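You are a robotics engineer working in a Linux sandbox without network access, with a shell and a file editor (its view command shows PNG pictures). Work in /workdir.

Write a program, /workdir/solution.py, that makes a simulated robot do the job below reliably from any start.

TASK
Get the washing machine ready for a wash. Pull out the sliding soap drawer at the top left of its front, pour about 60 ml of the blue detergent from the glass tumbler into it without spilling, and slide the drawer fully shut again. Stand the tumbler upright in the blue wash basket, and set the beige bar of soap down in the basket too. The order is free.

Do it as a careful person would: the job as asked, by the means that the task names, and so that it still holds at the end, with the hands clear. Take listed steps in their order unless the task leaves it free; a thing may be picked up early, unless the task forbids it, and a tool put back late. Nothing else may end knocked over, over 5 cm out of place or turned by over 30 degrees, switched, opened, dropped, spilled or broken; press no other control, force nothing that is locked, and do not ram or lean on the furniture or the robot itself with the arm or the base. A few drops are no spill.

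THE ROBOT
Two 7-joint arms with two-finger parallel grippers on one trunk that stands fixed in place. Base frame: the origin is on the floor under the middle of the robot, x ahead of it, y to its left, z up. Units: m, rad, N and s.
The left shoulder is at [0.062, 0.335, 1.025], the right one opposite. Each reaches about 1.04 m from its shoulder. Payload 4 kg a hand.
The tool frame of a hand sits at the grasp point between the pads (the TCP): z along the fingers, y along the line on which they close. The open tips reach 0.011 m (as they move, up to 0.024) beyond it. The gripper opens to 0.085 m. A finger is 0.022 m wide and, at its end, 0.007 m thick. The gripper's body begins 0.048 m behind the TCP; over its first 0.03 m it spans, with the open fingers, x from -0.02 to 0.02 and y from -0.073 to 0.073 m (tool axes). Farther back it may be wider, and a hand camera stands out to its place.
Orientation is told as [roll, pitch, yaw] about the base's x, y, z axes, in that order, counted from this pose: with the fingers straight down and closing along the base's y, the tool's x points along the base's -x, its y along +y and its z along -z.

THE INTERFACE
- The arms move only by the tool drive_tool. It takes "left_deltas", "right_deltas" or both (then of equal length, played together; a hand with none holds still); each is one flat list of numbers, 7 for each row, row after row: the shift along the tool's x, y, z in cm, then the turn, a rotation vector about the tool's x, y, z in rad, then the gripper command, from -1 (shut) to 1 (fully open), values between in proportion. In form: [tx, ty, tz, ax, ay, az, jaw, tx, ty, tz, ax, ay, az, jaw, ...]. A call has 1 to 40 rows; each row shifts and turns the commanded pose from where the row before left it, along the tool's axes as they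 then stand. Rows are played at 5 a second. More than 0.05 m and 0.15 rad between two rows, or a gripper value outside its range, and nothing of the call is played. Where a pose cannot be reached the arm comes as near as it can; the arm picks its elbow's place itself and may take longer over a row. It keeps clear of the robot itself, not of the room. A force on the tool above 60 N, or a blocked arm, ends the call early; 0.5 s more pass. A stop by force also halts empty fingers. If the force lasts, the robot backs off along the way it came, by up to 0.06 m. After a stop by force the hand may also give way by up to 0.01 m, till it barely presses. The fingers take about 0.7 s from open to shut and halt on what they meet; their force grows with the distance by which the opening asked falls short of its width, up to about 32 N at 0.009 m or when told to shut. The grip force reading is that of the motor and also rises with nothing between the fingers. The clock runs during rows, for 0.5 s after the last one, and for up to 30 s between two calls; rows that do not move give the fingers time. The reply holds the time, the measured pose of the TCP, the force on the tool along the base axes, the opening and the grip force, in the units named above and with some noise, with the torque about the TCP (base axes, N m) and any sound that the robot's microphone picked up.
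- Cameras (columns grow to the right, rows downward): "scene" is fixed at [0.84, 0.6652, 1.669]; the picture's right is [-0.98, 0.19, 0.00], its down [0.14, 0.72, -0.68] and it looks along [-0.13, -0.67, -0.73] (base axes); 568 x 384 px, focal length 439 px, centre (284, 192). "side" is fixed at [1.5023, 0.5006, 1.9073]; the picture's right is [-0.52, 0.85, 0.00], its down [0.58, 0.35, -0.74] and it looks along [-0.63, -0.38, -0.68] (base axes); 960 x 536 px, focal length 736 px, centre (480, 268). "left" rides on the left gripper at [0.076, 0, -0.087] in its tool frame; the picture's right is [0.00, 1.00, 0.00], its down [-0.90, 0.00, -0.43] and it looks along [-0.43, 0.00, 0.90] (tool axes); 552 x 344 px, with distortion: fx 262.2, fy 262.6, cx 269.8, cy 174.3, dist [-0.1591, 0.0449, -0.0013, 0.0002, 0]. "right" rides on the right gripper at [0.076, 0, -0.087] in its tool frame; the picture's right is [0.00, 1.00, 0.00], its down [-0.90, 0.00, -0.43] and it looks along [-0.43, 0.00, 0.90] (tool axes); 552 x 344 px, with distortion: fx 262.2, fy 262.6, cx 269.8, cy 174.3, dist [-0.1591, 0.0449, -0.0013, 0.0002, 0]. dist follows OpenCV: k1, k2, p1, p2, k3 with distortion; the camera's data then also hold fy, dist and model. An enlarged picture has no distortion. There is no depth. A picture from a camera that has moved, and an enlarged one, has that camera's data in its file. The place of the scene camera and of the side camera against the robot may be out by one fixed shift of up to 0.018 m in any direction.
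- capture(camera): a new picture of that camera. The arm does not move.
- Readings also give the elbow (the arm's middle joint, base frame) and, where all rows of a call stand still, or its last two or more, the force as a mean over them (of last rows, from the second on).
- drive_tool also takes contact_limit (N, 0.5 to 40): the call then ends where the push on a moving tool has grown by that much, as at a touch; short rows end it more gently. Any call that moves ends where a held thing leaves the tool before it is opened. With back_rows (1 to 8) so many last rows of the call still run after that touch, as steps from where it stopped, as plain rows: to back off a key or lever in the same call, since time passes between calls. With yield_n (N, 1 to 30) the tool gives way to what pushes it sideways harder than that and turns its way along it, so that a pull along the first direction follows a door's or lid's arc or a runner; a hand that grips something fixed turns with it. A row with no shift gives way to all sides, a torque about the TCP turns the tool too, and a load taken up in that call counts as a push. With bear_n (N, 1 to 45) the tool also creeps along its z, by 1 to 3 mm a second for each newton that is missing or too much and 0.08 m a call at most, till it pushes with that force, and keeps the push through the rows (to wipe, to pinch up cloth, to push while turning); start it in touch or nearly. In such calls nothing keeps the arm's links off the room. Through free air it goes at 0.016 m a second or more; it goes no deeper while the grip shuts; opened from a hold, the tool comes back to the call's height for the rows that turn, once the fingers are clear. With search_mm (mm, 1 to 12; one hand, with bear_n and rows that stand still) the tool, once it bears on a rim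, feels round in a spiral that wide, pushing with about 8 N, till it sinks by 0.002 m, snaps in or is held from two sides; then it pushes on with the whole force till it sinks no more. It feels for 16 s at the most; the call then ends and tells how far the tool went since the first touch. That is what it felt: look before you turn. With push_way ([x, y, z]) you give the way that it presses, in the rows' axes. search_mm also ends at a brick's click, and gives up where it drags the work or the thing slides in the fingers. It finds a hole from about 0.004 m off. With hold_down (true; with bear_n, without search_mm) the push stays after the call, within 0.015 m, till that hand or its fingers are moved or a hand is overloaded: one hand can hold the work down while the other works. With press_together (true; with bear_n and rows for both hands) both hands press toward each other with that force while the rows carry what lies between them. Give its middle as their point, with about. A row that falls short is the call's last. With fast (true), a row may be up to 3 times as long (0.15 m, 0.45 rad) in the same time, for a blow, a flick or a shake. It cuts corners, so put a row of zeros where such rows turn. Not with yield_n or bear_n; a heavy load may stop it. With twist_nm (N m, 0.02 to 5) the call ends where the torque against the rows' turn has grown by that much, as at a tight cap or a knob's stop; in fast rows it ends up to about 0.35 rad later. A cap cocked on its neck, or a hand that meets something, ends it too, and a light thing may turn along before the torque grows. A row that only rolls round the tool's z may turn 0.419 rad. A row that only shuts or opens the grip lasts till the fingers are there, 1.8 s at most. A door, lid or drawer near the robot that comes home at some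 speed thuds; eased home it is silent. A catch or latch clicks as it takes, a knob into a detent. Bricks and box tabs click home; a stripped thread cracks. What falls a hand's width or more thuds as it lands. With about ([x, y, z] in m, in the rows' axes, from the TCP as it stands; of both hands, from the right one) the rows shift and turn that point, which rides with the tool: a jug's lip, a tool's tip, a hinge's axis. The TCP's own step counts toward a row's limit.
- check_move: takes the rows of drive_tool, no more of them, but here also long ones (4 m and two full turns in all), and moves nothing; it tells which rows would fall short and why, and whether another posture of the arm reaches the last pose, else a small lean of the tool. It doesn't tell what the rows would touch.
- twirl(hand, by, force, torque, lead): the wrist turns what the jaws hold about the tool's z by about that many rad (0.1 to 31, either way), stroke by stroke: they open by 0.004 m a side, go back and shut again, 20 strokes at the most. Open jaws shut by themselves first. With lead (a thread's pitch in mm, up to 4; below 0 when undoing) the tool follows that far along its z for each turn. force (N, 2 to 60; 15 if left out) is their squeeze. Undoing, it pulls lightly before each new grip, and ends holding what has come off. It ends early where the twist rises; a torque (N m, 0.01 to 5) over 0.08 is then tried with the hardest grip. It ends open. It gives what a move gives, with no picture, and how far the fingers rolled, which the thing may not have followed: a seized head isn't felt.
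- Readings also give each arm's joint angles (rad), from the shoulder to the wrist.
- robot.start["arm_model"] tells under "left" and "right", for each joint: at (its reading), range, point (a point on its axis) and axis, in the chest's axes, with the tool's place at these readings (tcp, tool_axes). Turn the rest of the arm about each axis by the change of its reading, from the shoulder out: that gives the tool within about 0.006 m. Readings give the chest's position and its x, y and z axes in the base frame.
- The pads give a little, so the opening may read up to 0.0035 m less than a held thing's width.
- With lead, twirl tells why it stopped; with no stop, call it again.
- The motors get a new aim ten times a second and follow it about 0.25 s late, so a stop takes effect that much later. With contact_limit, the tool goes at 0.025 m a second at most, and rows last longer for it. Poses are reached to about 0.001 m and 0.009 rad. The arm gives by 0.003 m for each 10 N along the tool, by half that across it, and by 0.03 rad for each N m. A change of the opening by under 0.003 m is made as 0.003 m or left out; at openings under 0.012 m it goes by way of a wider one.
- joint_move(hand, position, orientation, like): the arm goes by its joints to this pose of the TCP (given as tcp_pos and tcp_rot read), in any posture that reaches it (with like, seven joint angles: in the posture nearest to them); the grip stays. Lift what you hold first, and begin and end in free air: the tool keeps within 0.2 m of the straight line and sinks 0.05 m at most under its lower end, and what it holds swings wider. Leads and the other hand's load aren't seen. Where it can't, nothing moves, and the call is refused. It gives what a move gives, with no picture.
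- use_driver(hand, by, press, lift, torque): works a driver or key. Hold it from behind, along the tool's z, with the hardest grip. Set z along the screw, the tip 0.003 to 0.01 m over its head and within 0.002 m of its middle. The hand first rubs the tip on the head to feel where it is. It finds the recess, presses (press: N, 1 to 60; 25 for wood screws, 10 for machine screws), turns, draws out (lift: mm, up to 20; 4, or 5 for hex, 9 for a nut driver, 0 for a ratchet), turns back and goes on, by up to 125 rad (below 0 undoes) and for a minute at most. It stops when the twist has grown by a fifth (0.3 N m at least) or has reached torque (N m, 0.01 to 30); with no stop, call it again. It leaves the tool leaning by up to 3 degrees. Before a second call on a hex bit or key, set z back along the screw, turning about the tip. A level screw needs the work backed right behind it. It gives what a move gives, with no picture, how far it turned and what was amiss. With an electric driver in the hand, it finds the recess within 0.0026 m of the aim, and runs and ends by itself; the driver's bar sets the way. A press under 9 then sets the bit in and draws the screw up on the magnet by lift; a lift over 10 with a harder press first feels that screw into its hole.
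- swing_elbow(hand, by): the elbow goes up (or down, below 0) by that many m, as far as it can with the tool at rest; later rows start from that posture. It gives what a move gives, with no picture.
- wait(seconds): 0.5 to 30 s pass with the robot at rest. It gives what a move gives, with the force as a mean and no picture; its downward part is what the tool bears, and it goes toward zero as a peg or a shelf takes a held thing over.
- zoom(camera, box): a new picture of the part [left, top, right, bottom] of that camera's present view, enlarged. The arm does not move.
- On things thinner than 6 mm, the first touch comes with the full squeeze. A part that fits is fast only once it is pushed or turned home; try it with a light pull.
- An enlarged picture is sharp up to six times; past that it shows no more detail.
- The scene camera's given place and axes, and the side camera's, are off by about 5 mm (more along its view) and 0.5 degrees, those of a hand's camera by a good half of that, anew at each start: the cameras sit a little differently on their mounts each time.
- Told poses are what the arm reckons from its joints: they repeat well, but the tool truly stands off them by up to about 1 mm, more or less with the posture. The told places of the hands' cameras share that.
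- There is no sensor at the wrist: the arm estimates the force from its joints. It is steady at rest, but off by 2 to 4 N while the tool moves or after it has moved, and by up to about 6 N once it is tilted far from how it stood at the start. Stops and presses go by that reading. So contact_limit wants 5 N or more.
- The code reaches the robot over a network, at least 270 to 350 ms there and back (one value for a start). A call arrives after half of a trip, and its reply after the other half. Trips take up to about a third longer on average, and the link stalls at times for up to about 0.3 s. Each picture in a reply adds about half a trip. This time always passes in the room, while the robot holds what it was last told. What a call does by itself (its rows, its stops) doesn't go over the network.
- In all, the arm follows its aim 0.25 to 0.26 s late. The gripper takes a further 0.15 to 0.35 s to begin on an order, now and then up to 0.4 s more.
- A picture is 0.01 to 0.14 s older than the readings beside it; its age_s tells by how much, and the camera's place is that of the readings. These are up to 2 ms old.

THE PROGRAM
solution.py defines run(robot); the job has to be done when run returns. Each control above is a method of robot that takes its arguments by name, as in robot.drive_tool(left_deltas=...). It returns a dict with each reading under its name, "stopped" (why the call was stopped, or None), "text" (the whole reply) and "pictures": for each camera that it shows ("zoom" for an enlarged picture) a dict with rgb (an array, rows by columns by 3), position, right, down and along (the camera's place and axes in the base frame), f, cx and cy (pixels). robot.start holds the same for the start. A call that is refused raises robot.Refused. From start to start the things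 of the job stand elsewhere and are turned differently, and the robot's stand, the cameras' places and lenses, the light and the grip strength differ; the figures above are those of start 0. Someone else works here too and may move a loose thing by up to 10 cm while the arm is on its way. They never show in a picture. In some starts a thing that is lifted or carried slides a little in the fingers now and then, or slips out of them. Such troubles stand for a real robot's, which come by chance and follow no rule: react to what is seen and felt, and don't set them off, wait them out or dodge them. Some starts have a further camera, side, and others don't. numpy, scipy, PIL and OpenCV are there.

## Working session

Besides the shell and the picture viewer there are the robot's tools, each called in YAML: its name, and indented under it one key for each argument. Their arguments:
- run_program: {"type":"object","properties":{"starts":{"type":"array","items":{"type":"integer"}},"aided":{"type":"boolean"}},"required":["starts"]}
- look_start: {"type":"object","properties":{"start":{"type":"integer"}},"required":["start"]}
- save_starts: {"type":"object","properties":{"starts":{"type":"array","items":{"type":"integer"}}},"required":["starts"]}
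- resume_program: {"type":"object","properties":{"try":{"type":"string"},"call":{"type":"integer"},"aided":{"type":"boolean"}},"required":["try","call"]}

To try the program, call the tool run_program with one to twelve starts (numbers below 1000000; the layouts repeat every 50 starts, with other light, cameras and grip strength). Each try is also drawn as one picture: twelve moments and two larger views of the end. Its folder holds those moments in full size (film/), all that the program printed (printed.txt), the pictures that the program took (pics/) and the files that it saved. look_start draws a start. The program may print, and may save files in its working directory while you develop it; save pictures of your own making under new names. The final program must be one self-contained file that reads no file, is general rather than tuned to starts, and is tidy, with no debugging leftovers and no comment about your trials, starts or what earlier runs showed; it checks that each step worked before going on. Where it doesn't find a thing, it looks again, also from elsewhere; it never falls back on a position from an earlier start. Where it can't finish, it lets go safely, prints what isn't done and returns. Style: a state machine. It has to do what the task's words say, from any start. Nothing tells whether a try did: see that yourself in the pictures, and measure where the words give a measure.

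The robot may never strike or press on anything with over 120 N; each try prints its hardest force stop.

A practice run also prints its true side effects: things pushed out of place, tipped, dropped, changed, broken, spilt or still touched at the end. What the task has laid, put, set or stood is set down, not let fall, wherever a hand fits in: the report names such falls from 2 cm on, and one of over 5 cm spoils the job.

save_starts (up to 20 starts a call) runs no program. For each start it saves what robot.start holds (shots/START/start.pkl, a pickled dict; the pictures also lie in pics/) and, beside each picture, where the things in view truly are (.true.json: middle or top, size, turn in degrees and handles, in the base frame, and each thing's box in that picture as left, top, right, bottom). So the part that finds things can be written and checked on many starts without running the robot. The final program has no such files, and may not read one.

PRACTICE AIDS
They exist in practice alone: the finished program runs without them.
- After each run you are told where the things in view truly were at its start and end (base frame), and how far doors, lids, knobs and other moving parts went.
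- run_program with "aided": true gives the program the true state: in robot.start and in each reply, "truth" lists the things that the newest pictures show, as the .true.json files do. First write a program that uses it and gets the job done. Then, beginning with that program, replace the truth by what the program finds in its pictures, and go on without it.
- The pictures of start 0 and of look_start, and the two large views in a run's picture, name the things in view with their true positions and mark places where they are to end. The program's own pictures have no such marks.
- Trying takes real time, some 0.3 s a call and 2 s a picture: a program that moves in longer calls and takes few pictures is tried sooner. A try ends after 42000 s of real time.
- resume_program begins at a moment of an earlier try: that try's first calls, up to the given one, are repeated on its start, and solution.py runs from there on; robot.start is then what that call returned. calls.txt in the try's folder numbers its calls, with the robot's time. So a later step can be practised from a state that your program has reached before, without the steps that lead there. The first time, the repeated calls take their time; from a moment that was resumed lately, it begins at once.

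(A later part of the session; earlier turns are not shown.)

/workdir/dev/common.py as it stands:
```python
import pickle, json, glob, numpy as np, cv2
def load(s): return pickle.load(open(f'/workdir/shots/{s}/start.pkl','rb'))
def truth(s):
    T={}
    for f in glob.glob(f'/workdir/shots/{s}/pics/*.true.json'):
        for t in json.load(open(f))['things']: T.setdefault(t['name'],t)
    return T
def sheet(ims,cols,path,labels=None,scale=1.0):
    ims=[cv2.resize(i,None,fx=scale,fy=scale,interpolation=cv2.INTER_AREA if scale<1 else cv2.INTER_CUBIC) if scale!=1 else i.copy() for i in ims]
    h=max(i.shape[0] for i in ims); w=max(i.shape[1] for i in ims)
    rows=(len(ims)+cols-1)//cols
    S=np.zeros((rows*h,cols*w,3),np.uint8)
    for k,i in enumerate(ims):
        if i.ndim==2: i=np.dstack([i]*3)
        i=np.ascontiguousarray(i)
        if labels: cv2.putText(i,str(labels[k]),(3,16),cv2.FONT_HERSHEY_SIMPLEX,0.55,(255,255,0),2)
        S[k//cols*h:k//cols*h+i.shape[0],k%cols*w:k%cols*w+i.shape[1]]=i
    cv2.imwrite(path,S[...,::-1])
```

```bash
cd /workdir; cat src/p2_vision.py
```

```text
# --------------------------------------------------------------------------- seeing

class Picture:
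    """A picture and its camera.  Its fields are logarithms, counted from the whitest surface in it."""

    def __init__(self, data):
        axes = np.column_stack([data["right"], data["down"], data["along"]])
        self.pose = shift(*data["position"])
        self.pose[:3, :3] = Rotation.from_matrix(axes).as_matrix()
        self.focal = np.array([data["f"], data.get("fy", data["f"])])
        self.centre = np.array([data["cx"], data["cy"]]) - 0.5
        self.dist = np.zeros(5) if data.get("dist") is None else np.array(data["dist"])
        red, green, blue = np.log(np.moveaxis(data["rgb"], 2, 0).astype(np.float32) + 8)
        light, warm = (red + 2 * green + blue) / 4, cv2.GaussianBlur(red - blue, (0, 0), 0.7)
        bright = (light >= np.percentile(light, 95) - 0.35) & (warm >= min(-0.15, warm.max()))
        balance = np.clip(np.percentile(warm[bright], 15), -0.15, 0.35) if bright.any() else 0.0
        self.light, self.warm = light - np.percentile(light, 95), warm - np.float32(balance)
        self.blue = ramp(-self.warm, 0.12, 0.4) * ramp(self.light, -2.4, -1.9)
        self.white = ramp(self.light, -1.0, -0.45) * ramp(np.abs(self.warm), 0.26, 0.1)
        red_hue = ramp(cv2.GaussianBlur(green - (red + blue) / 2, (0, 0), 0.7), -0.05, -0.2)
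        shade = 0.6 * np.minimum(self.light, 0)         # shadows on the white top are warm, too
        self.beige = ramp(self.warm + shade, 0.05, 0.32) * (1 - red_hue)
        self.hidden = np.zeros(light.shape, np.uint8)

    def project(self, points):
        """Columns and rows; not a number for points behind the camera."""
        local = (points - place_of(self.pose)) @ self.pose[:3, :3]
        xy = local[..., :2] / np.where(local[..., 2:] > 0.01, local[..., 2:], np.nan)
        k1, k2, p1, p2, k3 = self.dist
        r2 = (xy ** 2).sum(-1, keepdims=True)
        xy = xy * (1 + r2 * (k1 + r2 * (k2 + r2 * k3)) + 2 * (xy @ (p2, p1))[..., None]) + r2 * (p2, p1)
        return xy * self.focal + self.centre

    def hide(self, points):
        """Take the hull of the points for unknown."""
        pixels = self.project(points)
        pixels = np.clip(pixels[np.isfinite(pixels[:, 0])], -5000, 5000).astype(np.int32)
        if len(pixels) > 2:
            cv2.fillConvexPoly(self.hidden, cv2.convexHull(pixels), 1)
        return self

    def hide_fingers(self, tool, gap):
        tip, inner = tip_reach(gap), gap / 2 - 0.001
        parts = [(0.012, (inner, inner + 0.012), (tip - 0.04, tip + 0.001)),
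                 (0.015, (inner + 0.002, inner + 0.024), (tip - 0.052, tip - 0.036)),
                 (0.019, (0.7 * inner, inner + 0.028), (-0.08, tip - 0.055))]
        for side, (x, y, z) in itertools.product((-1, 1), parts):
            self.hide(apply(tool, list(itertools.product((-x, x), side * np.array(y), z))))
        return self

    def layer(self, field, blur=0.0):
        """A field ready for reading: blurred, and not a number where the view is hidden."""
        field = cv2.GaussianBlur(field, (0, 0), blur) if blur else field
        return np.where(self.hidden, np.nan, field)

    def read(self, layer, points):
        pixels = np.nan_to_num(self.project(points), nan=-9.0)
        return map_coordinates(layer, [pixels[..., 1], pixels[..., 0]], order=1, cval=np.nan)

    def beside(self, layer, points, tangents, reach):
        """The layer `reach` metres to the left and to the right of a curve, as the camera sees it."""
        left = reach * unit(np.cross(tangents, points - place_of(self.pose)))
        return self.read(layer, points + left), self.read(layer, points - left)

    def pixel_size(self, point):
        return norm(point - place_of(self.pose)) / self.focal[0]

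    def box_round(self, points, margin):
        pixels = self.project(points)
        low, high = np.nanmin(pixels, 0), np.nanmax(pixels, 0)
        box = [*(low - margin * (high - low) / 2), *(high + margin * (high - low) / 2)]
        return [int(v) for v in np.clip(box, 0, 2 * self.hidden.shape[::-1])]


def ramp(values, zero, one):
    return np.clip((values - zero) / (one - zero), 0, 1)


def in_plain_view(x, y):
    """Whether directions (image coordinates over the focal length) lie in the picture, beside the fingers."""
    return (np.abs(x) < 0.95) & (y > -0.6) & (y < np.where(np.abs(x) < 0.28, 0.55, 0.15))


def known_mean(values, weights=1.0, least=0.0):
    """Mean over the last axis of the values that are known; those lacking from a share `least` count as zero."""
    weights = np.broadcast_to(weights, values.shape)
    known = np.maximum((weights * np.isfinite(values)).sum(-1), least * weights.sum(-1))
    return np.nansum(weights * values, -1) / np.maximum(known, 1e-9)


def climb(score, pose, x=0.0, y=0.0, z=0.0, yaw=0.0, halvings=3):
    """The best pose near a first one, by ever smaller steps in its own frame; and its score."""
    steps = dict(x=x, y=y, z=z, yaw=yaw)
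    o = options(**{name: (0.0, -step, step) if step else (0.0,) for name, step in steps.items()})
    for size in 0.5 ** np.arange(halvings + 1):
        moves = shift(size * o.x, size * o.y, size * o.z) @ turn("z", size * o.yaw)
        for _ in range(10):
            scores = score(pose @ moves)
            pose = pose @ moves[scores.argmax()]
            if not scores.argmax():
                break
    return pose, scores.max()


def best_apart(poses, scores, count, distance, angle=np.inf):
    """The best few poses that are not near each other."""
    scores, picks = np.array(scores), []
    while len(picks) < count and len(scores) and scores.max() > -np.inf:
        picks.append(poses[scores.argmax()])
        far, turned = apart(poses, picks[-1])
        scores[(far < distance) & (turned < angle)] = -np.inf
    return picks


def in_batches(score, poses):
    return np.concatenate([np.zeros(0)] + [score(poses[i:i + 2000]) for i in range(0, len(poses), 2000)])


def line(a, b, count):
    """Points along a straight edge, and their tangents."""
    return np.linspace(a, b, count), np.tile(np.subtract(b, a), (count, 1))


def circle(radius, z, count=48):
    angle = np.arange(count) * 2 * np.pi / count
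    ring = np.column_stack([np.cos(angle), np.sin(angle), np.zeros(count)])
    return radius * ring + (0, 0, z), np.cross((0, 0, 1), ring)


def joined(*curves):
    return tuple(np.concatenate(part) for part in zip(*curves))


def sides(picture, layer, poses, curve, reach):
    """The layer to the left and to the right of a curve (points, tangents) on a thing at these poses."""
    tangents = curve[1] @ np.swapaxes(poses[..., :3, :3], -1, -2)
    return picture.beside(layer, apply(poses, curve[0]), tangents, reach)


def on_the_top(world, step, margin):
    """Level poses all over the machine's top, at the height of what a thing there stands on."""
    o = options(x=np.arange(TOP_X[0] + margin, TOP_X[1] - margin, step),
                y=np.arange(TOP_Y[0] + margin, TOP_Y[1] - margin, step))
    spots = place_of(world.machine @ shift(o.x, o.y, TOP))
    inside = world.basket is not None and world.basket_distance(spots)[1] < 0
    return shift(spots[:, 0], spots[:, 1], TOP + BASKET_FLOOR * inside)


def facing_as(before, pose):
    """Of the two ways round of a symmetric thing, the one nearer to how it stood before."""
    turned = before is not None and abs(wrap(yaw_of(pose) - yaw_of(before))) > np.pi / 2
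    return pose @ turn("z", np.pi * turned)


# ---- the machine

def top_edges():
    """The top's edges, each with the top on its left: right, back, left, front."""
    (front, back), (right, left) = TOP_X, TOP_Y
    return [line((front + 0.02, right, TOP), (back - 0.02, right, TOP), 24),
            line((back, right + 0.02, TOP), (back, left - 0.02, TOP), 24),
            line((back - 0.02, left, TOP), (front + 0.02, left, TOP), 24),
            line((front, left - 0.02, TOP), (front, right + 0.02, TOP), 24)]


def lattice(xs, ys, zs):
    return np.array(list(itertools.product(xs, ys, zs)))


def find_machine_roughly(pictures):
    """The machine as a white top with the basket on it, between the white sink, the tiled wall and a dark table."""
    middle = np.array([np.mean(TOP_X), np.mean(TOP_Y), 0])
    depth, width = np.linspace(*np.add(TOP_X, (0.025, -0.025)), 6), np.linspace(*np.add(TOP_Y, (0.025, -0.025)), 6)
    parts = [(lattice(depth, width, [TOP]), lambda p: 2 * np.maximum(p.white, p.blue) - 1.6),
             (lattice(depth[1:5], (0.25, 0.35), [TOP]), lambda p: p.white - 0.5),
             (lattice([0.6], width, (1.0, 1.1)), lambda p: ramp(p.light, -1.1, -0.6) * ramp(p.warm, 0.05, 0.15) - 0.5),
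             (lattice(depth[1:5], (-0.56, -0.64), [TOP]), lambda p: ramp(p.light, -0.4, -0.9) - 0.5)]
    points, tangents = joined(*top_edges()[:2])
    edges = points[::2] - middle, tangents[::2]

    def scorer(reach):
        blurs = [0.4 * reach / p.pixel_size(np.array([0.6, 0, TOP])) for p in pictures]
        areas = [(p, p.layer(look(p), blur), area - middle) for p, blur in zip(pictures, blurs) for area, look in parts]
        whites = [(p, p.layer(p.white + 0.5 * p.blue, blur)) for p, blur in zip(pictures, blurs)]
        return lambda poses: (
            sum(known_mean(p.read(layer, apply(poses, area)), least=1) for p, layer, area in areas)
            + sum(known_mean(np.subtract(*sides(p, layer, poses, edges, reach)) - 0.1, least=1) for p, layer in whites))

    spots = lattice(np.arange(-0.3, 1.3, 0.04), np.arange(-1.1, 1.1, 0.04), [TOP + 0.04])
    blue = sum(np.nan_to_num(p.read(p.layer(p.blue, 0.035 * p.focal[0]), spots)) for p in pictures)
    if blue.max() < 0.4:
        return None
    spots = spots[norm(spots - spots[blue.argmax()]) < 0.42]
    poses = planar(spots[:, :1], spots[:, 1:2], np.arange(0, 360, 7.5) * DEG).reshape(-1, 4, 4)
    poses = poses[place_of(inv(poses))[:, 0] < -middle[0]]
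    firsts = best_apart(poses, in_batches(scorer(0.04), poses), 8, 0.1, 20 * DEG)
    fine = scorer(0.025)
    fits = [climb(fine, first, 0.02, 0.02, yaw=3 * DEG) for first in firsts]
    pose, score = max(fits, key=lambda fit: fit[1])
    DEBUG.append([score] + [max([0] + [f[1] for f in fits if apart(f[0], pose)[0] > 0.08 or apart(f[0], pose)[1] > 0.3])])
    return pose @ shift(*-middle) if score > 0.8 else None


def find_machine(picture, rough):
    """The machine by the front and side edges of its top, seen from above."""
    right, _, left, front = top_edges()
    middle = shift(0.12, np.mean(TOP_Y))
    edges = [(points - place_of(middle), tangents) for points, tangents in (right, left, front)]

    def scorer(reach):
        layer = picture.layer(picture.white + np.maximum(picture.light, -1.2), 0.5 * reach / picture.pixel_size(place_of(rough) + (0, 0, TOP)))
        return lambda poses: np.array([known_mean(np.clip(np.subtract(*sides(picture, layer, poses, edge, reach)), -0.3, 1.2), least=0.3) for edge in edges])

    o = options(x=np.arange(-7, 8) * 0.012, y=np.arange(-7, 8) * 0.012, yaw=np.arange(-15, 16, 2.5) * DEG)
    poses = rough @ middle @ planar(o.x, o.y, o.yaw)
    coarse = scorer(0.012)
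    pose = poses[in_batches(lambda p: coarse(p).sum(0), poses).argmax()]
    for reach in (0.006, 0.0025):
        fine = scorer(reach)
        pose, _ = climb(lambda p: fine(p).sum(0), pose, reach, reach, yaw=3 * reach)
    DEBUG.append(scorer(0.006)(pose[None]).ravel())
    return pose @ inv(middle) if scorer(0.006)(pose[None]).min() > 0.35 else None


# ---- the basket

def rounded_rectangle(half, radius, z, count=64):
    """Points and tangents, evenly spread."""
    ring = circle(radius, z, 64)[0]
    points = ring + np.sign(ring + 1e-9) * (half[0] - radius, half[1] - radius, 0)
    run = np.r_[0, np.cumsum(norm(np.diff(points, axis=0, append=points[:1])))]
    at = np.arange(count) * run[-1] / count
    points = np.column_stack([np.interp(at, run[:-1], column, period=run[-1]) for column in points.T])
    return points, np.roll(points, -1, 0) - np.roll(points, 1, 0)


def find_basket(picture, world):
    """The basket by the outlines of its blue rim and of the blue plate that is its floor."""
    rim = rounded_rectangle(np.subtract(BASKET_RIM, BASKET_TUBE), BASKET_CORNER, BASKET_HEIGHT - BASKET_TUBE)
    plate = rounded_rectangle(BASKET_BASE, 0.002, BASKET_FLOOR / 2)
    body = np.concatenate([rim[0][::2], lattice(np.linspace(-0.12, 0.12, 6), np.linspace(-0.08, 0.08, 4), [BASKET_FLOOR])])
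    outward = unit(np.cross(rim[1], (0, 0, 1))) - (0, 0, 0.17)
    pixel = picture.pixel_size(place_of(world.machine @ shift(0.35, -0.2, TOP + 0.05)))

    def evidence(poses, layer, reach):
        """For points of the model, how much the picture speaks for them: 1 at the most."""
        from_inside = ((place_of(inv(poses) @ picture.pose)[:, None] - rim[0]) * outward).sum(-1) < 0
        on, off = (sides(picture, layer, poses, rim, max(BASKET_TUBE + s * reach, 0))[1] for s in (-1, 1))
        return np.concatenate([np.where(from_inside, on - off, np.nan),
                               np.subtract(*sides(picture, layer, poses, plate, reach)),
                               picture.read(layer, apply(poses, body)) - 0.8], 1)

    def scorer(reach):
        layer = picture.layer(picture.blue, 0.35 * reach / pixel)
        return lambda poses: np.nansum(evidence(poses, layer, reach), 1)

    spots = on_the_top(SimpleNamespace(machine=world.machine, basket=None), 0.02, 0.07)
    poses = (spots[:, None] @ turn("z", np.arange(0, 180, 9) * DEG)).reshape(-1, 4, 4)
    fits = best_apart(poses, in_batches(scorer(0.018), poses), 6, 0.04, 20 * DEG)
    fits += [] if world.basket is None else [world.basket]
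    for reach in (0.008, 0.003):
        score = scorer(reach)
        fits = [climb(lambda p: score(p) - ((p[:, 2, 3] - TOP) / 0.007) ** 2, pose, reach, reach, reach / 2, yaw=6 * reach, halvings=2)[0] for pose in fits]
    scores = score(np.array(fits))
    if world.basket is not None:
        scores *= 1 - 0.3 * np.sin(yaw_of(np.array(fits)) - yaw_of(world.basket)) ** 2
    pose = fits[scores.argmax()]
    on = picture.read(picture.layer(picture.blue), apply(pose, rim[0]))
    DEBUG.append(np.r_[scores.max(), 100 * np.isfinite(on).mean(), 100 * known_mean(on), 1000 * (pose[2, 3] - TOP)].round())
    least_score, least_seen = (35, 0.55) if world.basket is None else (15, 0.2)
    if scores.max() < least_score or np.isfinite(on).mean() < least_seen or known_mean(on) < 0.6:
        return None
    return facing_as(world.basket, planar(*place_of(pose)[:2], yaw_of(pose), TOP))


# ---- the soap

def soap_score(picture, size, reach, pixel):
    """A function that tells how well the soap's outline at given poses parts beige from the rest."""
    half, layer = np.array(size) / 2, picture.layer(picture.beige, max(0.5 * reach / pixel, 0.5))
    points, tangents, normals = [], [], []
    for axis, a, b in itertools.product(range(3), (-1, 1), (-1, 1)):
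        one, other = a * np.eye(3)[axis - 1], b * np.eye(3)[axis - 2]
        for along in np.linspace(0.007 - half[axis], half[axis] - 0.007, int(size[axis] / 0.007)):
            points.append((one + other) * (half - 0.0005) + along * np.eye(3)[axis] + (0, 0, half[2]))
            tangents.append(np.cross(one, other))
            normals.append((one, other))
    points, tangents, normals = np.array(points), np.array(tangents), np.array(normals)
    core = lattice((-0.5, 0, 0.5), (-0.5, 0.5), (0.6, 1.4)) * half

    def score(poses):
        to_eye = place_of(inv(poses) @ picture.pose)[:, None] - points
        facing = np.einsum("pni,nki->pnk", to_eye, normals) > 0
        outline = facing[..., 0] * 1.0 - facing[..., 1]
        step = outline * np.subtract(*sides(picture, layer, poses, (points, tangents), reach))
        filled = picture.read(layer, apply(poses, core))
        return known_mean(step, np.abs(outline), 0.4) + known_mean(np.minimum(filled - 0.8, 0), least=0.5)
    return score


def fit_soap(picture, size, poses, **freedom):
    """The soap's pose, setting out from the likeliest of the given ones; and how plainly it shows."""
    pixel = picture.pixel_size(np.median(place_of(poses), 0) + (0, 0, size[2]))
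    coarse, middling, fine = (soap_score(picture, size, reach, pixel) for reach in (0.007, 0.003, 0.0012))
    fits = []
    for pose in best_apart(poses, in_batches(coarse, poses), 3, 0.015, 30 * DEG):
        pose, _ = climb(middling, pose, halvings=1, **freedom)
        pose, _ = climb(fine, pose, halvings=2, **{name: step / 3 for name, step in freedom.items()})
        fits.append((pose, middling(pose[None])[0]))
    return max(fits, key=lambda fit: fit[1])


def find_soap(picture, world):
    """The soap's pose, and its length, width and height as it lies."""
    spots = on_the_top(world, 0.01, 0.015)
    beige = picture.read(picture.layer(picture.beige, 2), place_of(spots) + (0, 0, 0.02))
    poses = (spots[beige > 0.6, None] @ turn("z", np.arange(0, 180, 15) * DEG)).reshape(-1, 4, 4)
    if not len(poses):
        return None, None
    a, b, c = SOAP
    fits = [(*fit_soap(picture, size, poses, x=0.004, y=0.004, yaw=6 * DEG), size) for size in (SOAP, (a, c, b), (b, c, a))]
    pose, score, size = max(fits, key=lambda fit: fit[1] + 0.15 * (fit[2] == world.soap_size))
    DEBUG.append(np.array([f[1] for f in fits]))
    return (facing_as(world.soap, pose), size) if score > 0.5 else (None, None)


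def find_held_soap(picture, soap, size):
    """The soap between the fingers: where it is thought to be, or else slid from there."""
    o = options(x=np.arange(-6, 7) * 0.004, z=np.arange(-8, 6) * 0.004)
    pose, score = fit_soap(picture, size, soap @ shift(o.x, 0, o.z), x=0.003, y=0.002, z=0.004)
    DEBUG.append(np.array([score]))
    return pose if score > 0.35 else None


# ---- the tumbler

def glass_outline():
    return np.concatenate([circle(radius, z, 24)[0] for radius, z in zip(GLASS_RADII, (0, GLASS_HEIGHT))])


def fit_rim(picture, rims):
    """The rim, a thin dark ring, setting out from the likeliest of the given poses; and how plainly it shows."""
    ring = circle(RIM_RADIUS, 0.0, 56)

    def disc(radius):
        return cv2.getStructuringElement(cv2.MORPH_ELLIPSE, (2 * int(round(radius)) + 1,) * 2)

    def roughly(pixel, slack):
        light = cv2.GaussianBlur(picture.light, (0, 0), max(0.0003 / pixel, 0.5))
        thin = np.tanh(cv2.morphologyEx(light, cv2.MORPH_BLACKHAT, disc(max(0.0025 / pixel, 2))) / 0.4)
        layer = picture.layer(cv2.dilate(thin, disc(slack / pixel)), slack / pixel)
        reach = max(0.0025, 2.2 * pixel) + 2.5 * slack
        return lambda poses: known_mean(picture.read(layer, apply(poses, ring[0]))
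                                        - np.mean(sides(picture, layer, poses, ring, reach), 0), least=0.6)

    def closely(pixel):
        layer, reach = picture.layer(picture.light * max(3, pixel / 0.00033), max(0.0004 / pixel, 0.5)), max(0.0022, 2 * pixel)
        return lambda poses: known_mean(np.tanh((np.minimum(*sides(picture, layer, poses, ring, reach))
                                                     - picture.read(layer, apply(poses, ring[0])))), least=0.6)

    scores = in_batches(roughly(picture.pixel_size(np.median(place_of(rims), 0)), 0.0011), rims)
    fits = []
    for rim in best_apart(rims, scores, 6, 0.006):
        pixel = picture.pixel_size(place_of(rim))
        rim, _ = climb(roughly(pixel, 0.0007), rim, 0.002, 0.002, 0.002, halvings=1)
        fits.append(climb(closely(pixel), rim, 0.001, 0.001, 0.001))
    DEBUG.append(np.array([max(f[1] for f in fits), max([0] + [f[1] for f in fits if apart(f[0], max(fits, key=lambda fit: fit[1])[0])[0] > 0.012])]))
    return max(fits, key=lambda fit: fit[1])


def find_glass(picture, world):
    """The upright tumbler by its rim over dark detergent."""
    spots = on_the_top(world, 0.0025, 0.02)
    axis = apply(spots, lattice([0], [0], (0.015, 0.03, 0.045)))
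    rims = spots[(picture.read(picture.layer(picture.light, 1), axis) < -0.7).any(1)] @ shift(z=GLASS_HEIGHT)
    near = np.zeros(len(rims), bool) if world.glass is None else norm((place_of(rims) - place_of(world.glass))[:, :2]) < 0.015
    for likely in (rims[near], rims):
        if len(likely):
            rim, score = fit_rim(picture, likely)
            height = rim[2, 3] - GLASS_HEIGHT - world.ground(rim)
            DEBUG[-1] = np.r_[DEBUG[-1], 1000 * height]
            if score > 0.28 and abs(height) < 0.02:
                return shift(*place_of(rim)[:2], world.ground(rim))
    return None


def find_level(picture, glass):
    """The height of the detergent over the tumbler's foot, by the far edge of its surface under the rim."""
    o = options(x=np.arange(-4, 5) * 0.0015, y=np.arange(-4, 5) * 0.0015)
    rim, score = fit_rim(picture, glass @ shift(o.x, o.y, GLASS_HEIGHT))
    if score < 0.3:
        return None
    rim = planar(*place_of(rim)[:2], bearing(place_of(picture.pose), place_of(rim)), place_of(rim)[2])
    for point in apply(rim, circle(RIM_RADIUS, 0.0, 96)[0]):
        picture.hide(point + lattice(*[(-0.0014, 0.0014)] * 3))
    points, tangents = circle(1.0, 0.0, 120)
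    far = points[:, 0] > 0.25
    levels = np.arange(GLASS_FLOOR, GLASS_HEIGHT - 0.006, 0.0002)
    edges = inner_radius(levels)[:, None, None] * points[far] + place_of(shift(z=levels - GLASS_HEIGHT))[:, None]
    inside, outside = sides(picture, picture.layer(picture.light, 1.0), rim, (edges, tangents[far]), 0.0008)
    scores = known_mean(np.tanh((outside - inside) / 0.6), least=0.6)
    top = (scores > 0.7 * scores.max()) & (np.abs(levels - levels[scores.argmax()]) < 0.003)
    DEBUG.append((rim, score, levels, scores))
    return np.average(levels[top], weights=scores[top]) if scores.max() > 0.25 else None


def find_held_glass(picture, glass):
    """The tumbler between the fingers: where it is thought to be, or else slid from there."""
    for x, z in ((np.arange(-2, 3), np.arange(-3, 4)), (np.arange(-7, 8), np.arange(-12, 5))):
        o = options(x=x * 0.002, y=(-0.002, 0, 0.002), z=z * 0.002)
        rim, score = fit_rim(picture, glass @ shift(o.x, o.y, o.z + GLASS_HEIGHT))
        if score > 0.3:
            return rim @ shift(z=-GLASS_HEIGHT)
    return None
DEBUG=[]; SZ=3
```

```bash
cd /workdir; cat src/p3_ways.py; cat src/p9_dev.py
```

```text
# --------------------------------------------------------------------------- detergent

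def inner_radius(height):
    return np.interp(height, (0, GLASS_HEIGHT), GLASS_RADII) - GLASS_WALL


def volume_ml(level):
    """What the upright tumbler holds up to a level over its foot."""
    heights = np.linspace(GLASS_FLOOR, level, 100)
    return 1e6 * np.trapezoid(np.pi * inner_radius(heights) ** 2, heights)


def retained_ml(tilt, head=LIP_HEAD):
    """What stays in the tumbler at a tilt, standing `head` over the lip."""
    heights = np.linspace(GLASS_FLOOR, GLASS_HEIGHT, 200)
    radius = inner_radius(heights)
    shore = radius[-1] - (GLASS_HEIGHT - heights) / np.tan(tilt) - head / np.sin(tilt)
    cut = np.clip(shore / radius, -1, 1)
    return 1e6 * np.trapezoid(radius ** 2 * (np.arccos(cut) - cut * np.sqrt(1 - cut ** 2)), heights)


def tilt_to_keep(ml, head=LIP_HEAD):
    low, high = 5 * DEG, 100 * DEG
    ml = np.clip(ml, retained_ml(high, head) + 0.01, retained_ml(low, head) - 0.01)
    return brentq(lambda tilt: retained_ml(tilt, head) - ml, low, high)


# --------------------------------------------------------------------------- ways of doing the steps

def glass_spheres():
    return np.array([(0, 0, 0.01, 0.028, 0.02), (0, 0, 0.045, 0.03, 0.02), (0, 0, 0.08, 0.033, 0.02)])


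def soap_spheres(size):
    return np.array([(sx * (size[0] / 2 - 0.008), sy * (size[1] / 2 - 0.008), z, 0.01, 0.02)
                     for sx in (-1, 0, 1) for sy in (-1, 1) for z in (0.008, size[2] - 0.008)])


def carried(spheres, in_hand):
    """A thing's spheres in the tool frame, given the thing's pose there."""
    return np.column_stack([apply(in_hand, spheres[:, :3]), spheres[:, 3:]])


def glass_grip(dip):
    """The tool in the tumbler's frame: the steeper the fingers, the nearer the rim."""
    height = np.interp(dip, np.array([25, 35, 45]) * DEG, (0.052, 0.068, 0.073))
    return shift(z=height) @ pointing(0.0, dip) @ shift(z=-0.005)


def soap_grip(size, dip, rear, depth):
    """The tool in the soap's frame, `rear` behind its middle and `depth` under its top."""
    return shift(-rear, 0, size[2] - depth) @ pointing(0.0, dip)


def handle_grip(skew, dip, camera_side):
    """Fingers that close up and down, their pads' ends at the handle's height."""
    return shift(z=HANDLE_Z) @ pointing(skew, dip) @ turn("z", camera_side * np.pi / 2) @ shift(z=-0.014)


def tips_x(tool, gap):
    """How far along x the finger tips reach."""
    corners = [(x, y * (gap / 2 + 0.007), tip_reach(gap)) for x in (-0.011, 0.011) for y in (-1, 1)]
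    return apply(tool, corners)[..., 0].max(-1)


def with_tips_at(x, tool, gap):
    return shift(x - tips_x(tool, gap)) @ tool


class Ways:
    """The possible ways of each step, as key poses of the tool with a cost for each."""

    def __init__(self, mover, world):
        self.mover, self.world = mover, world

    def headings(self, step, spread=100):
        return yaw_of(self.world.machine) + np.arange(-spread, spread + 1, step) * DEG

    def rest(self, hand):
        """Poses beside the shoulder, away from the work."""
        shoulder = self.mover.arms[hand].shoulder
        o = options(heading=np.sign(shoulder[1]) * np.arange(-20, 111, 10) * DEG, out=(0.26, 0.32), z=(1.2, 1.3))
        poses = planar(*shoulder[:2], o.heading, o.z) @ shift(o.out) @ pointing(0.0, 70 * DEG)
        work = apply(self.world.machine, [(-0.2, 0, 0), (0.1, -0.35, 0), (0.35, -0.2, 0)])
        away = norm(place_of(poses)[:, None, :2] - work[:, :2]).min(1)
        return sequence(poses), 8 * shortfall(away, 0.55) + 0.2 * o.heading ** 2

    def views(self, points, distances, elevations, camera):
        """Poses that show the points to the hand's camera; `camera` is its place in the tool frame."""
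        o = options(heading=self.headings(15, 120), distance=distances,
                    elevation=np.array(elevations) * DEG, lean=np.array([5, 15, 25]) * DEG)
        eye = planar(*points.mean(0)[:2], o.heading, points.mean(0)[2]) @ turn("y", o.elevation) @ shift(-o.distance)
        poses = shift(*place_of(eye).T) @ pointing(o.heading, o.elevation - o.lean) @ shift(*-place_of(camera))
        local = apply(inv(poses @ camera), points)
        hidden = 1 - in_plain_view(local[..., 0] / local[..., 2], local[..., 1] / local[..., 2]).mean(1)
        order = (o.distance != distances[0]) + 1.0 * (o.elevation != elevations[0] * DEG)
        return sequence(poses), 8 * hidden + 0.3 * order, place_of(eye)

    # ---- basket

    def basket_options(self, grips, grip_cost, thing, hand_shape, hands, skip):
        """Where a thing can stand in the basket, held by any of `grips` (tool poses in its frame).

        Gives arrays: the thing's pose, the grip's number, the cost, and the cost without the reach.
        """
        o = options(x=np.arange(-7, 8) * 0.015, y=np.arange(-5, 6) * 0.014, heading=self.headings(10))
        spots = place_of(self.world.basket @ shift(o.x, o.y, BASKET_FLOOR))
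        poses = planar(spots[:, 0], spots[:, 1], o.heading, spots[:, 2])
        clear = self.world.things_distance(apply(poses, thing[:, :3]), skip) - thing[:, 3]
        room = self.mover.crowding(clear[:, None], thing[:, 4])
        aslant = {hand: 0.3 * wrap(o.heading - bearing(self.mover.arms[hand].shoulder, spots)) ** 2
                  for hand in hands}
        found = []
        for number, grip in enumerate(grips):
            if min([f[2] + 0.5 for f in found], default=1e9) < grip_cost[number]:
                continue
            tools = sequence(poses @ grip)
            reach = np.min([self.mover.reach_cost(hand, tools) + aslant[hand] for hand in hands], 0)
            cost = room + reach + grip_cost[number]
            fit = np.flatnonzero(np.isfinite(cost))
            if len(fit):
                cost[fit] += self.mover.hand_cost(tools[fit], hand_shape, skip)
                found += [(poses[i], number, cost[i], cost[i] - reach[i]) for i in fit if np.isfinite(cost[i])]
        if not found:
            raise Trouble("no place in the basket is within reach")
        return [np.array(column) for column in zip(*found)]

    @staticmethod
    def best_of_each(groups, cost, count):
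        order = np.argsort(cost)
        return np.concatenate([order[groups[order] == g][:count] for g in np.unique(groups)])

    @staticmethod
    def over_basket(thing, tool, back):
        """The tool pose from which a thing goes down to its place, drawn `back` from it."""
        rise = BASKET_HEIGHT - BASKET_FLOOR + 0.025
        return shift(-back * thing[..., 0, 0], -back * thing[..., 1, 0], rise) @ tool

    def glass_options(self, hands=HANDS, grips=None):
        dips = np.array([55, 45, 38, 32, 27, 65]) * DEG
        grips = glass_grip(dips) if grips is None else grips
        shape = hand_spheres(FULL_GAP, 0.06)
        return grips, self.basket_options(grips, np.zeros(len(grips)), glass_spheres(), shape, hands, ("glass",))

    def glass_room(self, soap_poses):
        """For each pose of the soap in the basket, the cost of the best place that it leaves the tumbler."""
        soap, self.world.soap = self.world.soap, None
        try:
            poses, _, cost, _ = self.glass_options()[1]
        finally:
            self.world.soap = soap
        order = np.argsort(cost)
        spots, first = np.unique(place_of(poses[order]).round(4), axis=0, return_index=True)
        half = np.array(self.world.soap_size) / 2
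        clear = box_distance(apply(inv(soap_poses), spots), -half, half) - GLASS_RADII[1]
        return np.where(clear < 0.008, 9, cost[order][first] + 3 * shortfall(clear, 0.035)).min(1)

    def soap_options(self, grips, grip_cost, hands):
        """Ways to lay the soap down: on the floor or, at the end of the reach, just over it."""
        size = self.world.soap_size
        o = options(short=np.arange(4), grip=np.arange(len(grips)))
        raised = shift(z=np.array([0, 0.007, 0.014, 0.03])[o.short]) @ grips[o.grip]
        shape = hand_spheres(size[1] + 0.02, size[1])
        poses, which, cost, own = self.basket_options(
            raised, grip_cost[o.grip] + np.array([0, 2, 3, 12])[o.short], soap_spheres(size), shape, hands, ("soap",))
        left = self.glass_room(poses)
        best = self.best_of_each(which, cost + left, max(12, 300 // len(np.unique(which))))
        return poses[best], poses[best] @ raised[which[best]], o.grip[which[best]], (own + left)[best]

    @staticmethod
    def pick_up(take):
        """Keys: stand off, near, grip, lifted."""
        return [shift(z=0.04) @ take @ shift(z=-0.115), take @ shift(z=-0.075), take,
                shift(z=BASKET_HEIGHT + 0.025) @ take]

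    def soap_takes(self):
        """Grips from either end of the soap: the grips, their cost, and the tool poses (2, n)."""
        size = self.world.soap_size
        o = options(dip=np.array([45, 55, 38, 65, 75, 32]) * DEG, rear=(0.0, size[0] / 2 - 0.025), depth=(0.01, 0.002))
        grips = soap_grip(size, o.dip, o.rear, o.depth)
        return grips, 15 * o.rear + 60 * (0.01 - o.depth), self.world.soap @ turn("z", [[0], [np.pi]]) @ grips

    def soap_move(self):
        """Keys: picking up, over the basket, down."""
        grips, grip_cost, takes = self.soap_takes()
        shape = hand_spheres(FULL_GAP, self.world.soap_size[1])
        keys, costs = [], []
        for hand in HANDS:
            rated = self.mover.rate(hand, sequence(*self.pick_up(takes)), shape, ("soap",)).reshape(2, -1)
            try:
                poses, down, grip, cost = self.soap_options(grips, grip_cost + rated.min(0), (hand,))
            except Trouble:
                continue
            o = options(spot=np.arange(len(poses)), end=(0, 1), back=(0.0, 0.04))
            grip = grip[o.spot]
            over = self.over_basket(poses[o.spot], poses[o.spot] @ grips[grip], o.back)
            swing = wrap(yaw_of(self.world.soap) + np.pi * o.end - yaw_of(poses[o.spot]))
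            cost = cost[o.spot] + rated[o.end, grip] - 1.5 * rated.min(0)[grip] + 0.1 * swing ** 2 + 3 * o.back
            keys.append(sequence(*self.pick_up(takes[o.end, grip]), over, down[o.spot]))
            costs.append([cost + (0 if h == hand else np.inf) for h in HANDS])
        if not keys:
            raise Trouble("no hand can take the soap to the basket")
        return np.concatenate(keys), np.concatenate(costs, 1)

    def soap_drop_off(self, hand, grip):
        """Keys: over the basket, down."""
        poses, down, _, cost = self.soap_options(grip[None], np.zeros(1), (hand,))
        o = options(spot=np.arange(len(poses)), back=(0.0, 0.04))
        over = self.over_basket(poses[o.spot], poses[o.spot] @ grip, o.back)
        return sequence(over, down[o.spot]), cost[o.spot] + 3 * o.back

    def glass_move(self):
        """Keys: picking up, over the basket, down."""
        grips, (poses, which, cost, own) = self.glass_options()
        best = self.best_of_each(which, cost, 8)
        o = options(spot=best, heading=self.headings(15, 105), back=(0.0, 0.04))
        take = self.world.glass @ turn("z", o.heading) @ grips[which[o.spot]]
        down = poses[o.spot] @ grips[which[o.spot]]
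        keys = sequence(*self.pick_up(take), self.over_basket(poses[o.spot], down, o.back), down)
        return keys, own[o.spot] + 0.3 * wrap(o.heading - yaw_of(poses[o.spot])) ** 2 + 3 * o.back

    def glass_drop_off(self, hand, grip):
        """Keys: over the basket, down."""
        poses, which, cost, own = self.glass_options((hand,), grip[None])[1]
        o = options(spot=self.best_of_each(which, cost, 200), back=(0.0, 0.04))
        down = poses[o.spot] @ grip
        return sequence(self.over_basket(poses[o.spot], down, o.back), down), own[o.spot] + 3 * o.back

    # ---- drawer

    def drawer_pull(self):
        """Keys: high, before the handle, grip, pulled, off, high."""
        o = options(skew=np.arange(-48, 49, 12) * DEG, dip=np.array([0, 10, 16, 22]) * DEG, side=(1, -1),
                    out=(0.17, 0.15, 0.13))
        grip = with_tips_at(TOP_X[0] - 0.004, handle_grip(o.skew, o.dip, o.side), 0.03)
        keys = [shift(-0.09, 0, 0.2), shift(-0.05), shift(), shift(-o.out),
                shift(-o.out - 0.035), shift(-o.out - 0.035, 0, 0.2)]
        cost = 0.9 * o.skew ** 2 + 3 * o.dip + 25 * (0.17 - o.out)
        return sequence(*(self.world.machine @ key @ grip for key in keys)), cost, o

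    def drawer_push(self):
        """Keys: high, before the open handle, shut, off, high."""
        o = options(skew=np.arange(-48, 49, 12) * DEG, dip=np.array([0, 15, 30, 40]) * DEG, side=(1, -1))
        grip, out = with_tips_at(0.0, handle_grip(o.skew, o.dip, o.side), 0.0), self.world.drawer_out
        keys = [shift(-out - 0.02, 0, 0.2), shift(-out - 0.02), shift(), shift(-0.04), shift(-0.07, 0, 0.2)]
        return sequence(*(self.world.machine @ key @ grip for key in keys)), 0.7 * o.skew ** 2 + o.dip, o

    # ---- pouring

    def pouring(self, heading, azimuth, tilt):
        """The tumbler tilted over the main compartment, its lip `azimuth` round from its heading."""
        x = (DRAWER_BOX_X - self.world.drawer_out + TOP_X[0]) / 2
        target = place_of(self.world.machine @ shift(x, MAIN_COMPARTMENT_Y))
        z = DRAWER_TOP + 0.02 + GLASS_HEIGHT * np.cos(tilt) + 0.03 * np.clip(1 - tilt / (30 * DEG), 0, 1)
        return (planar(*target[:2], heading + azimuth, z) @ shift(-0.006) @ turn("y", tilt)
                @ shift(-GLASS_RADII[1], 0, -GLASS_HEIGHT) @ turn("z", -azimuth))

    def pour_keys(self, o, grip, tilt):
        along_drawer = wrap(o.heading + o.azimuth - yaw_of(self.world.machine))
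        cost = np.where(np.abs(along_drawer) > 76 * DEG, np.inf, 0.4 * along_drawer ** 2 + o.azimuth ** 2)
        return [self.pouring(o.heading, o.azimuth, t) @ grip for t in np.linspace(0, tilt + 5 * DEG, 5)], cost

    def pour_move(self, tilt):
        """Keys: stand off, near, grip, lifted, then from upright over the drawer to beyond the tilt."""
        o = options(take=self.headings(15, 105), dip=np.array([20, 14, 26]) * DEG,
                    heading=self.headings(15, 105), azimuth=np.array([0, 20, -20, 40, -40, 60, -60]) * DEG)
        grip = glass_grip(o.dip)
        take = self.world.glass @ turn("z", o.take) @ grip
        tilted, cost = self.pour_keys(o, grip, tilt)
        keys = sequence(shift(z=0.05) @ take @ shift(z=-0.12), take @ shift(z=-0.08), take,
                        shift(z=0.025) @ take, *tilted)
        aslant = np.min([wrap(o.take - bearing(arm.shoulder, place_of(self.world.glass))) ** 2
                         for arm in self.mover.arms.values()], 0)
        return keys, cost + 0.4 * wrap(o.take - o.heading) ** 2 + 0.3 * aslant + 1.5 * np.abs(o.dip - 20 * DEG)

    def pour_from_here(self, hand, grip, tilt):
        """Keys: from upright over the drawer to beyond the tilt."""
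        o = options(heading=self.headings(7.5, 105), azimuth=np.arange(-60, 61, 10) * DEG)
        tilted, cost = self.pour_keys(o, grip, tilt)
        swing = wrap(o.heading - yaw_of(self.mover.aim[hand] @ inv(grip)))
        return sequence(*tilted), cost + 0.4 * swing ** 2, o

    def set_aside(self, hand, grip, for_basket):
        """Keys that set a held thing on the machine's top: onto the top, over the spot, down, hand off.

        for_basket: the spot should suit the hand that can best reach into the basket.
        """
        now = self.mover.aim[hand] @ inv(grip)
        here = place_of(inv(self.world.machine) @ now)
        o = options(x=np.arange(0.09, 0.26, 0.025), y=np.arange(-0.41, 0.05, 0.03), heading=self.headings(15, 105))
        spots = place_of(self.world.machine @ shift(o.x, o.y))
        down = planar(spots[:, 0], spots[:, 1], o.heading, TOP)
        edge = place_of(self.world.machine @ shift(max(here[0], 0.08), np.clip(here[1], -0.42, 0.04)))
        onto = planar(*edge[:2], yaw_of(now), max(here[2], TOP + 0.025))
        cost = 1.5 * norm(spots - edge) + 0.3 * wrap(o.heading - yaw_of(now)) ** 2 + 2 * shortfall(o.x, 0.14)
        cost += 3 * shortfall(self.world.basket_distance(place_of(down) + (0, 0, 0.09))[1], 0.09)
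        if for_basket:
            taker = min(HANDS, key=lambda h: norm(self.mover.arms[h].shoulder - place_of(self.world.basket)))
            away = norm((spots - self.mover.arms[taker].shoulder)[:, :2])
            cost += 4 * shortfall(0.9 - away, 0.17) + 4 * shortfall(away - 0.35, 0.2)
        keys = sequence(onto @ grip, shift(z=0.025) @ down @ grip, down @ grip,
                        shift(z=0.04) @ down @ grip @ shift(z=-0.09))
        return keys, cost


# ------------- development only
import pickle, time, traceback, sys
np.set_printoptions(precision=4, suppress=True, linewidth=200)
import builtins
DETAIL = open('detail.txt', 'w')
def say(*a): builtins.print(*a, file=DETAIL, flush=True)
def print(*a, **k): builtins.print(*a, **k); say(*a)
T0 = time.time()
TRUTH = globals().get('TRUTH', {}); JOB = []; LOG = []; STATE = ['']
class Spy:
    def __init__(s, r):
        s.r, s.start, s.Refused, s.n = r, r.start, r.Refused, 0; s.last = r.start
        s.note(r.start)
    def note(s, rep):
        for t in rep.get('truth') or []: TRUTH[t['name']] = t
    def __getattr__(s, name):
        def call(**kw):
            try: rep = getattr(s.r, name)(**kw)
            except s.Refused as e:
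                print('   REFUSED', name, e); raise
            s.n += 1; s.note(rep)
            if 'left_tcp_pos' in rep: s.last = rep
            j = JOB[0]; h = j.hand or 'left'
            if rep.get('stopped'): (say if 'as was asked' in rep['stopped'] else print)(f"   #{s.n} t={rep['t']:.0f} {name} stopped: {rep['stopped'][:110]} F={rep[h+'_contact_force']}")
            if rep.get('sound'): print(f'   #{s.n} sound', rep['sound'])
            f = sys._getframe(1); stack = []
            while f: stack.append(f.f_code.co_name); f = f.f_back
            w = j.world
            LOG.append(dict(n=s.n, wall=time.time() - T0, call=name, kw=kw, state=STATE[0], stack=stack[:6], hand=j.hand, held=j.held and dict(vars(j.held)),
                world={k: v for k, v in vars(w).items()}, reading={k: v for k, v in s.last.items() if k not in ('pictures', 'truth', 'arm_model')}, text=rep.get('text'), truth=rep.get('truth'),
                pics={k: {a: b for a, b in p.items() if a != 'rgb'} for k, p in rep.get('pictures', {}).items()}))
            return rep
        return call
def run(robot):
    spy = Spy(robot); job = Job(spy); JOB.append(job)
    def wrap_state(name):
        fn = getattr(job, name)
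        def w():
            STATE[0] = name; t = time.process_time()
            if name != 'choose': say(f"== #{spy.n} t={spy.last['t']:.0f} wall={time.time() - T0:.0f} {name}")
            return fn()
        setattr(job, name, w)
    for name in STATES: wrap_state(name)
    plan = job.mover.plan
    def loud(*a, **k):
        t = time.process_time(); p = plan(*a, **k); z = p.keys[min(2, len(p.keys) - 1)][:3, 2]
        say(f"   plan {p.hand} cost {p.cost:.1f} hd {(np.arctan2(z[1], z[0]) - yaw_of(job.world.machine)) / DEG:.0f} dip {-np.arcsin(z[2]) / DEG:.0f} ({time.process_time() - t:.1f}s)"); return p
    job.mover.plan = loud
    push = job.push_handle
    def loud_push(*a):
        x = push(*a); say(f"   tips at {x:.4f} F={job.mover.force(job.hand)}"); return x
    job.push_handle = loud_push
    try: job.run()
    except Exception: traceback.print_exc(file=sys.stdout)
    print(f"== end #{spy.n} t={spy.last['t']:.0f} wall={time.time() - T0:.0f}")
    pickle.dump(dict(log=LOG, start={k: v for k, v in robot.start.items()}), open('log.pkl', 'wb'))
STATES = [n for n in 'survey find_things choose finish recover give_up take_soap take_glass stow open_drawer shut_drawer take_glass_to_pour pour gauge gauge_from_afar inspect'.split() if hasattr(Job, n)]
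```

```bash
cd /workdir; ls runs; cat dev/rl.py | head -40; for r in runs/013* runs/014*; do echo $r; head -c 1500 $r/printed.txt; done
```

```text
004_start0
005_start0
006_start0
007_start0
008_start0
009_start0
010_start2
011_start2
012_start1
012_start31
012_start48
012_start7
013_start1
013_start31
013_start48
013_start7
014_start1
014_start48
014_start7
import sys,pickle,glob,warnings
from common import *
warnings.simplefilter('ignore')
exec(''.join(open(f'/workdir/src/{n}.py').read() for n in ('p0_head','p1_arm','p2_vision','p3_ways')))
np.set_printoptions(precision=3,suppress=True,linewidth=200)
def rundir(r): return glob.glob(f'/workdir/runs/{int(r):03d}_*')[0] if isinstance(r,int) else glob.glob('/workdir/runs/%03d_start%s'%(int(r.split('_')[0]),r.split('_')[1]))[0]
def runlog(r): return pickle.load(open(rundir(r)+'/log.pkl','rb'))
class Fake:
    def __init__(s,st): s.start=st
def state_at(r,n):
    L=runlog(r); e=[e for e in L['log'] if e['n']==n][0]; w=World(); vars(w).update(e['world']); m=Mover(Fake(L['start']),w); m.reading=e['reading']; m.aim={h:m.pose(h) for h in HANDS}
    return L,e,w,m
def pics_of(r,pred=lambda e:True):
    L=runlog(r); files=sorted(f for f in glob.glob(rundir(r)+'/pics/*.png') if '/000_' not in f); out=[]
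    es=[e for e in L['log'] if e['call'] in('capture','zoom')]
    assert len(es)==len(files),(len(es),len(files))
    for e,f in zip(es,files):
        if pred(e): out.append((e,dict(list(e['pics'].values())[0],rgb=np.ascontiguousarray(cv2.imread(f)[...,::-1]))))
    return out
runs/013_start1
grip [-0.     0.     0.038] dip 38
0.0545 0.0548 1.3 up gap 0.0548 F 1.2 z 0.87 tilt 0 w 0.055
0.0535 0.0540 1.1 up gap 0.0540 F 2.8 z 0.87 tilt 0 w 0.055
   #29 t=67 drive_tool stopped: stopped in row 1 (left hand): the held thing left the tool; the commanded pose is now the measured one F=[-0.6, 1.5, 0.3]
   #30 t=68 drive_tool stopped: stopped in row 1 (left hand): the held thing left the tool; the commanded pose is now the measured one F=[-1.3, 0.9, -0.8]
take_soap: stopped in row 1 (left hand): the held thing left the tool; the commanded pose is now the measured one
grip [0.    0.    0.038] dip 38
0.0545 0.0543 0.1 up gap 0.0543 F 0.3 z 0.87 tilt 0 w 0.055
0.0535 0.0532 0.0 up gap 0.0537 F 0.2 z 0.87 tilt 0 w 0.055
0.0525 0.0529 1.6 up gap 0.0529 F 1.3 z 0.87 tilt 0 w 0.055
0.0515 0.0521 1.8 up gap 0.0521 F 2.6 z 0.87 tilt 0 w 0.055
0.0505 0.0516 3.8 up gap 0.0516 F 4.8 z 0.87 tilt 0 w 0.055
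Not done: the soap is not in the basket
Not done: the dose of detergent is not in the drawer
Not done: the tumbler does not stand in the basket
== end #66 t=124 wall=275
runs/013_start31
grip [0.   0.   0.03] dip 65
0.0545 0.0547 1.1 up gap 0.0547 F 1.0 z 0.87 tilt 0 w 0.055
   #19 t=45 drive_tool stopped: stopped in row 1 (left hand): the held thing left the tool; the commanded pose is now the measured one F=[0.9, -0.3, -0.5]
take_soap: stopped in row 1 (left hand): the held thing left the tool; the commanded pose is now the measured one
grip [-0.    0.    0.03] dip 65
0.0545 0.0541 0.0 up gap 0.0541 F 0.0 z 0.87 tilt 0 w 0.055
0.0535 0.0530 0.0 up gap 0.0530 F 0.0 z 0.87 tilt 0 w 0.055
0.0525 0.0530 0.1 up gap 0.0530 F 0.1 z 0.87 tilt 0 w 0.055
0.0515 0.0513 0.1 up gap 0.0513 F 0.0 z 0.87 tilt 0 w 0.055
0.0505 0.0500 0.0 up gap 0.0500 F 0.1 z 0.87 tilt 0 w 0.055
Not done: the soap is not in the basket
Not done: the dose of detergent is not in the drawer
Not done: the tumbler does not stand in the basket
== end #55 t=100 wall=194
runs/013_start48
grip [0.    0.    0.038] dip 38
0.0545 0.0544 0.6 up gap 0.0544 F 0.2 z 0.87 tilt 0 w 0.055
0.0535 0.0540 1.3 up gap 0.0540 F 1.7 z 0.87 tilt 0 w 0.055
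0.0525 0.0528 5.5 up gap 0.0528 F 5.6 z 0.885 tilt 0 w 0.055
0.0515 0.0532 4.3 up gap 0.0532 F 4.5 z 0.885 tilt 0 w 0.055
0.0505 0.0528 6.3 up gap 0.0528 F 6.4 z 0.885 tilt 0 w 0.055
Not done: the soap is not in the basket
Not done: the dose of detergent is not in the drawer
Not done: the tumbler does not stand in the basket
== end #49 t=94 wall=208
runs/013_start7
grip [0.   0.   0.03] dip 55
0.0545 0.0543 0.8 up gap 0.0543 F 0.4 z 0.87 tilt 0 w 0.055
0.0535 0.0543 1.5 up gap 0.0543 F 1.5 z 0.87 tilt 0 w 0.055
0.0525 0.0537 3.1 up gap 0.0537 F 2.5 z 0.884 tilt 4 w 0.055
   #35 t=79 drive_tool stopped: stopped in row 4 (right hand): the held thing left the tool; the commanded pose is now the measured one F=[-0.2, 3.1, 4.1]
take_soap: stopped in row 4 (right hand): the held thing left the tool; the commanded pose is now the measured one
grip [0.   0.   0.03] dip 55
0.0545 0.0549 0.8 up gap 0.0549 F 1.2 z 0.87 tilt 0 w 0.055
0.0535 0.0543 1.1 up gap 0.0543 F 1.6 z 0.87 tilt 0 w 0.055
0.0525 0.0537 2.1 up gap 0.0537 F 2.4 z 0.884 tilt 2 w 0.055
0.0515 0.0531 4.5 up gap 0.0531 F 3.1 z 0.884 tilt 0 w 0.055
0.0505 0.0528 5.4 up gap 0.0528 F 5.8 z 0.885 tilt 0 w 0.055
Not done: the soap is not in the basket
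Not done: the dose of detergent is not in the drawer
Not done: the tumbler does not stand in the basket
== end #71 t=136 wall=311
runs/014_start1
grip [-0.     0.     0.038] dip 38
0.05 0.0529 7.4 gap 0.0529 F 7.2 z 0.889 tilt 0
0.0485 0.0521 12.6 gap 0.0521 F 12.8 z 0.889 tilt 0
0.047 0.0516 16.4 gap 0.0516 F 16.4 z 0.889 tilt 0
0.05 0.0524 8.3 gap 0.0524 F 8.0 z 0.89 tilt 0
== end #36 t=100 wall=213
runs/014_start48
grip [0.    0.    0.038] dip 38
0.05 0.0524 8.6 gap 0.0524 F 7.9 z 0.89 tilt 0
0.0485 0.0520 12.8 gap 0.0520 F 13.0 z 0.89 tilt 0
0.047 0.0512 17.0 gap 0.0508 F 17.6 z 0.87 tilt 0
0.05 0.0524 6.4 gap 0.0524 F 6.2 z 0.876 tilt 0
== end #39 t=107 wall=226
runs/014_start7
grip [0.   0.   0.03] dip 55
0.05 0.0528 5.6 gap 0.0528 F 5.6 z 0.89 tilt 0
0.0485 0.0525 8.1 gap 0.0519 F 8.5 z 0.89 tilt 0
0.047 0.0519 10.7 gap 0.0519 F 10.5 z 0.89 tilt 0
0.05 0.0528 6.7 gap 0.0525 F 5.9 z 0.889 tilt 0
== end #38 t=110 wall=223
```

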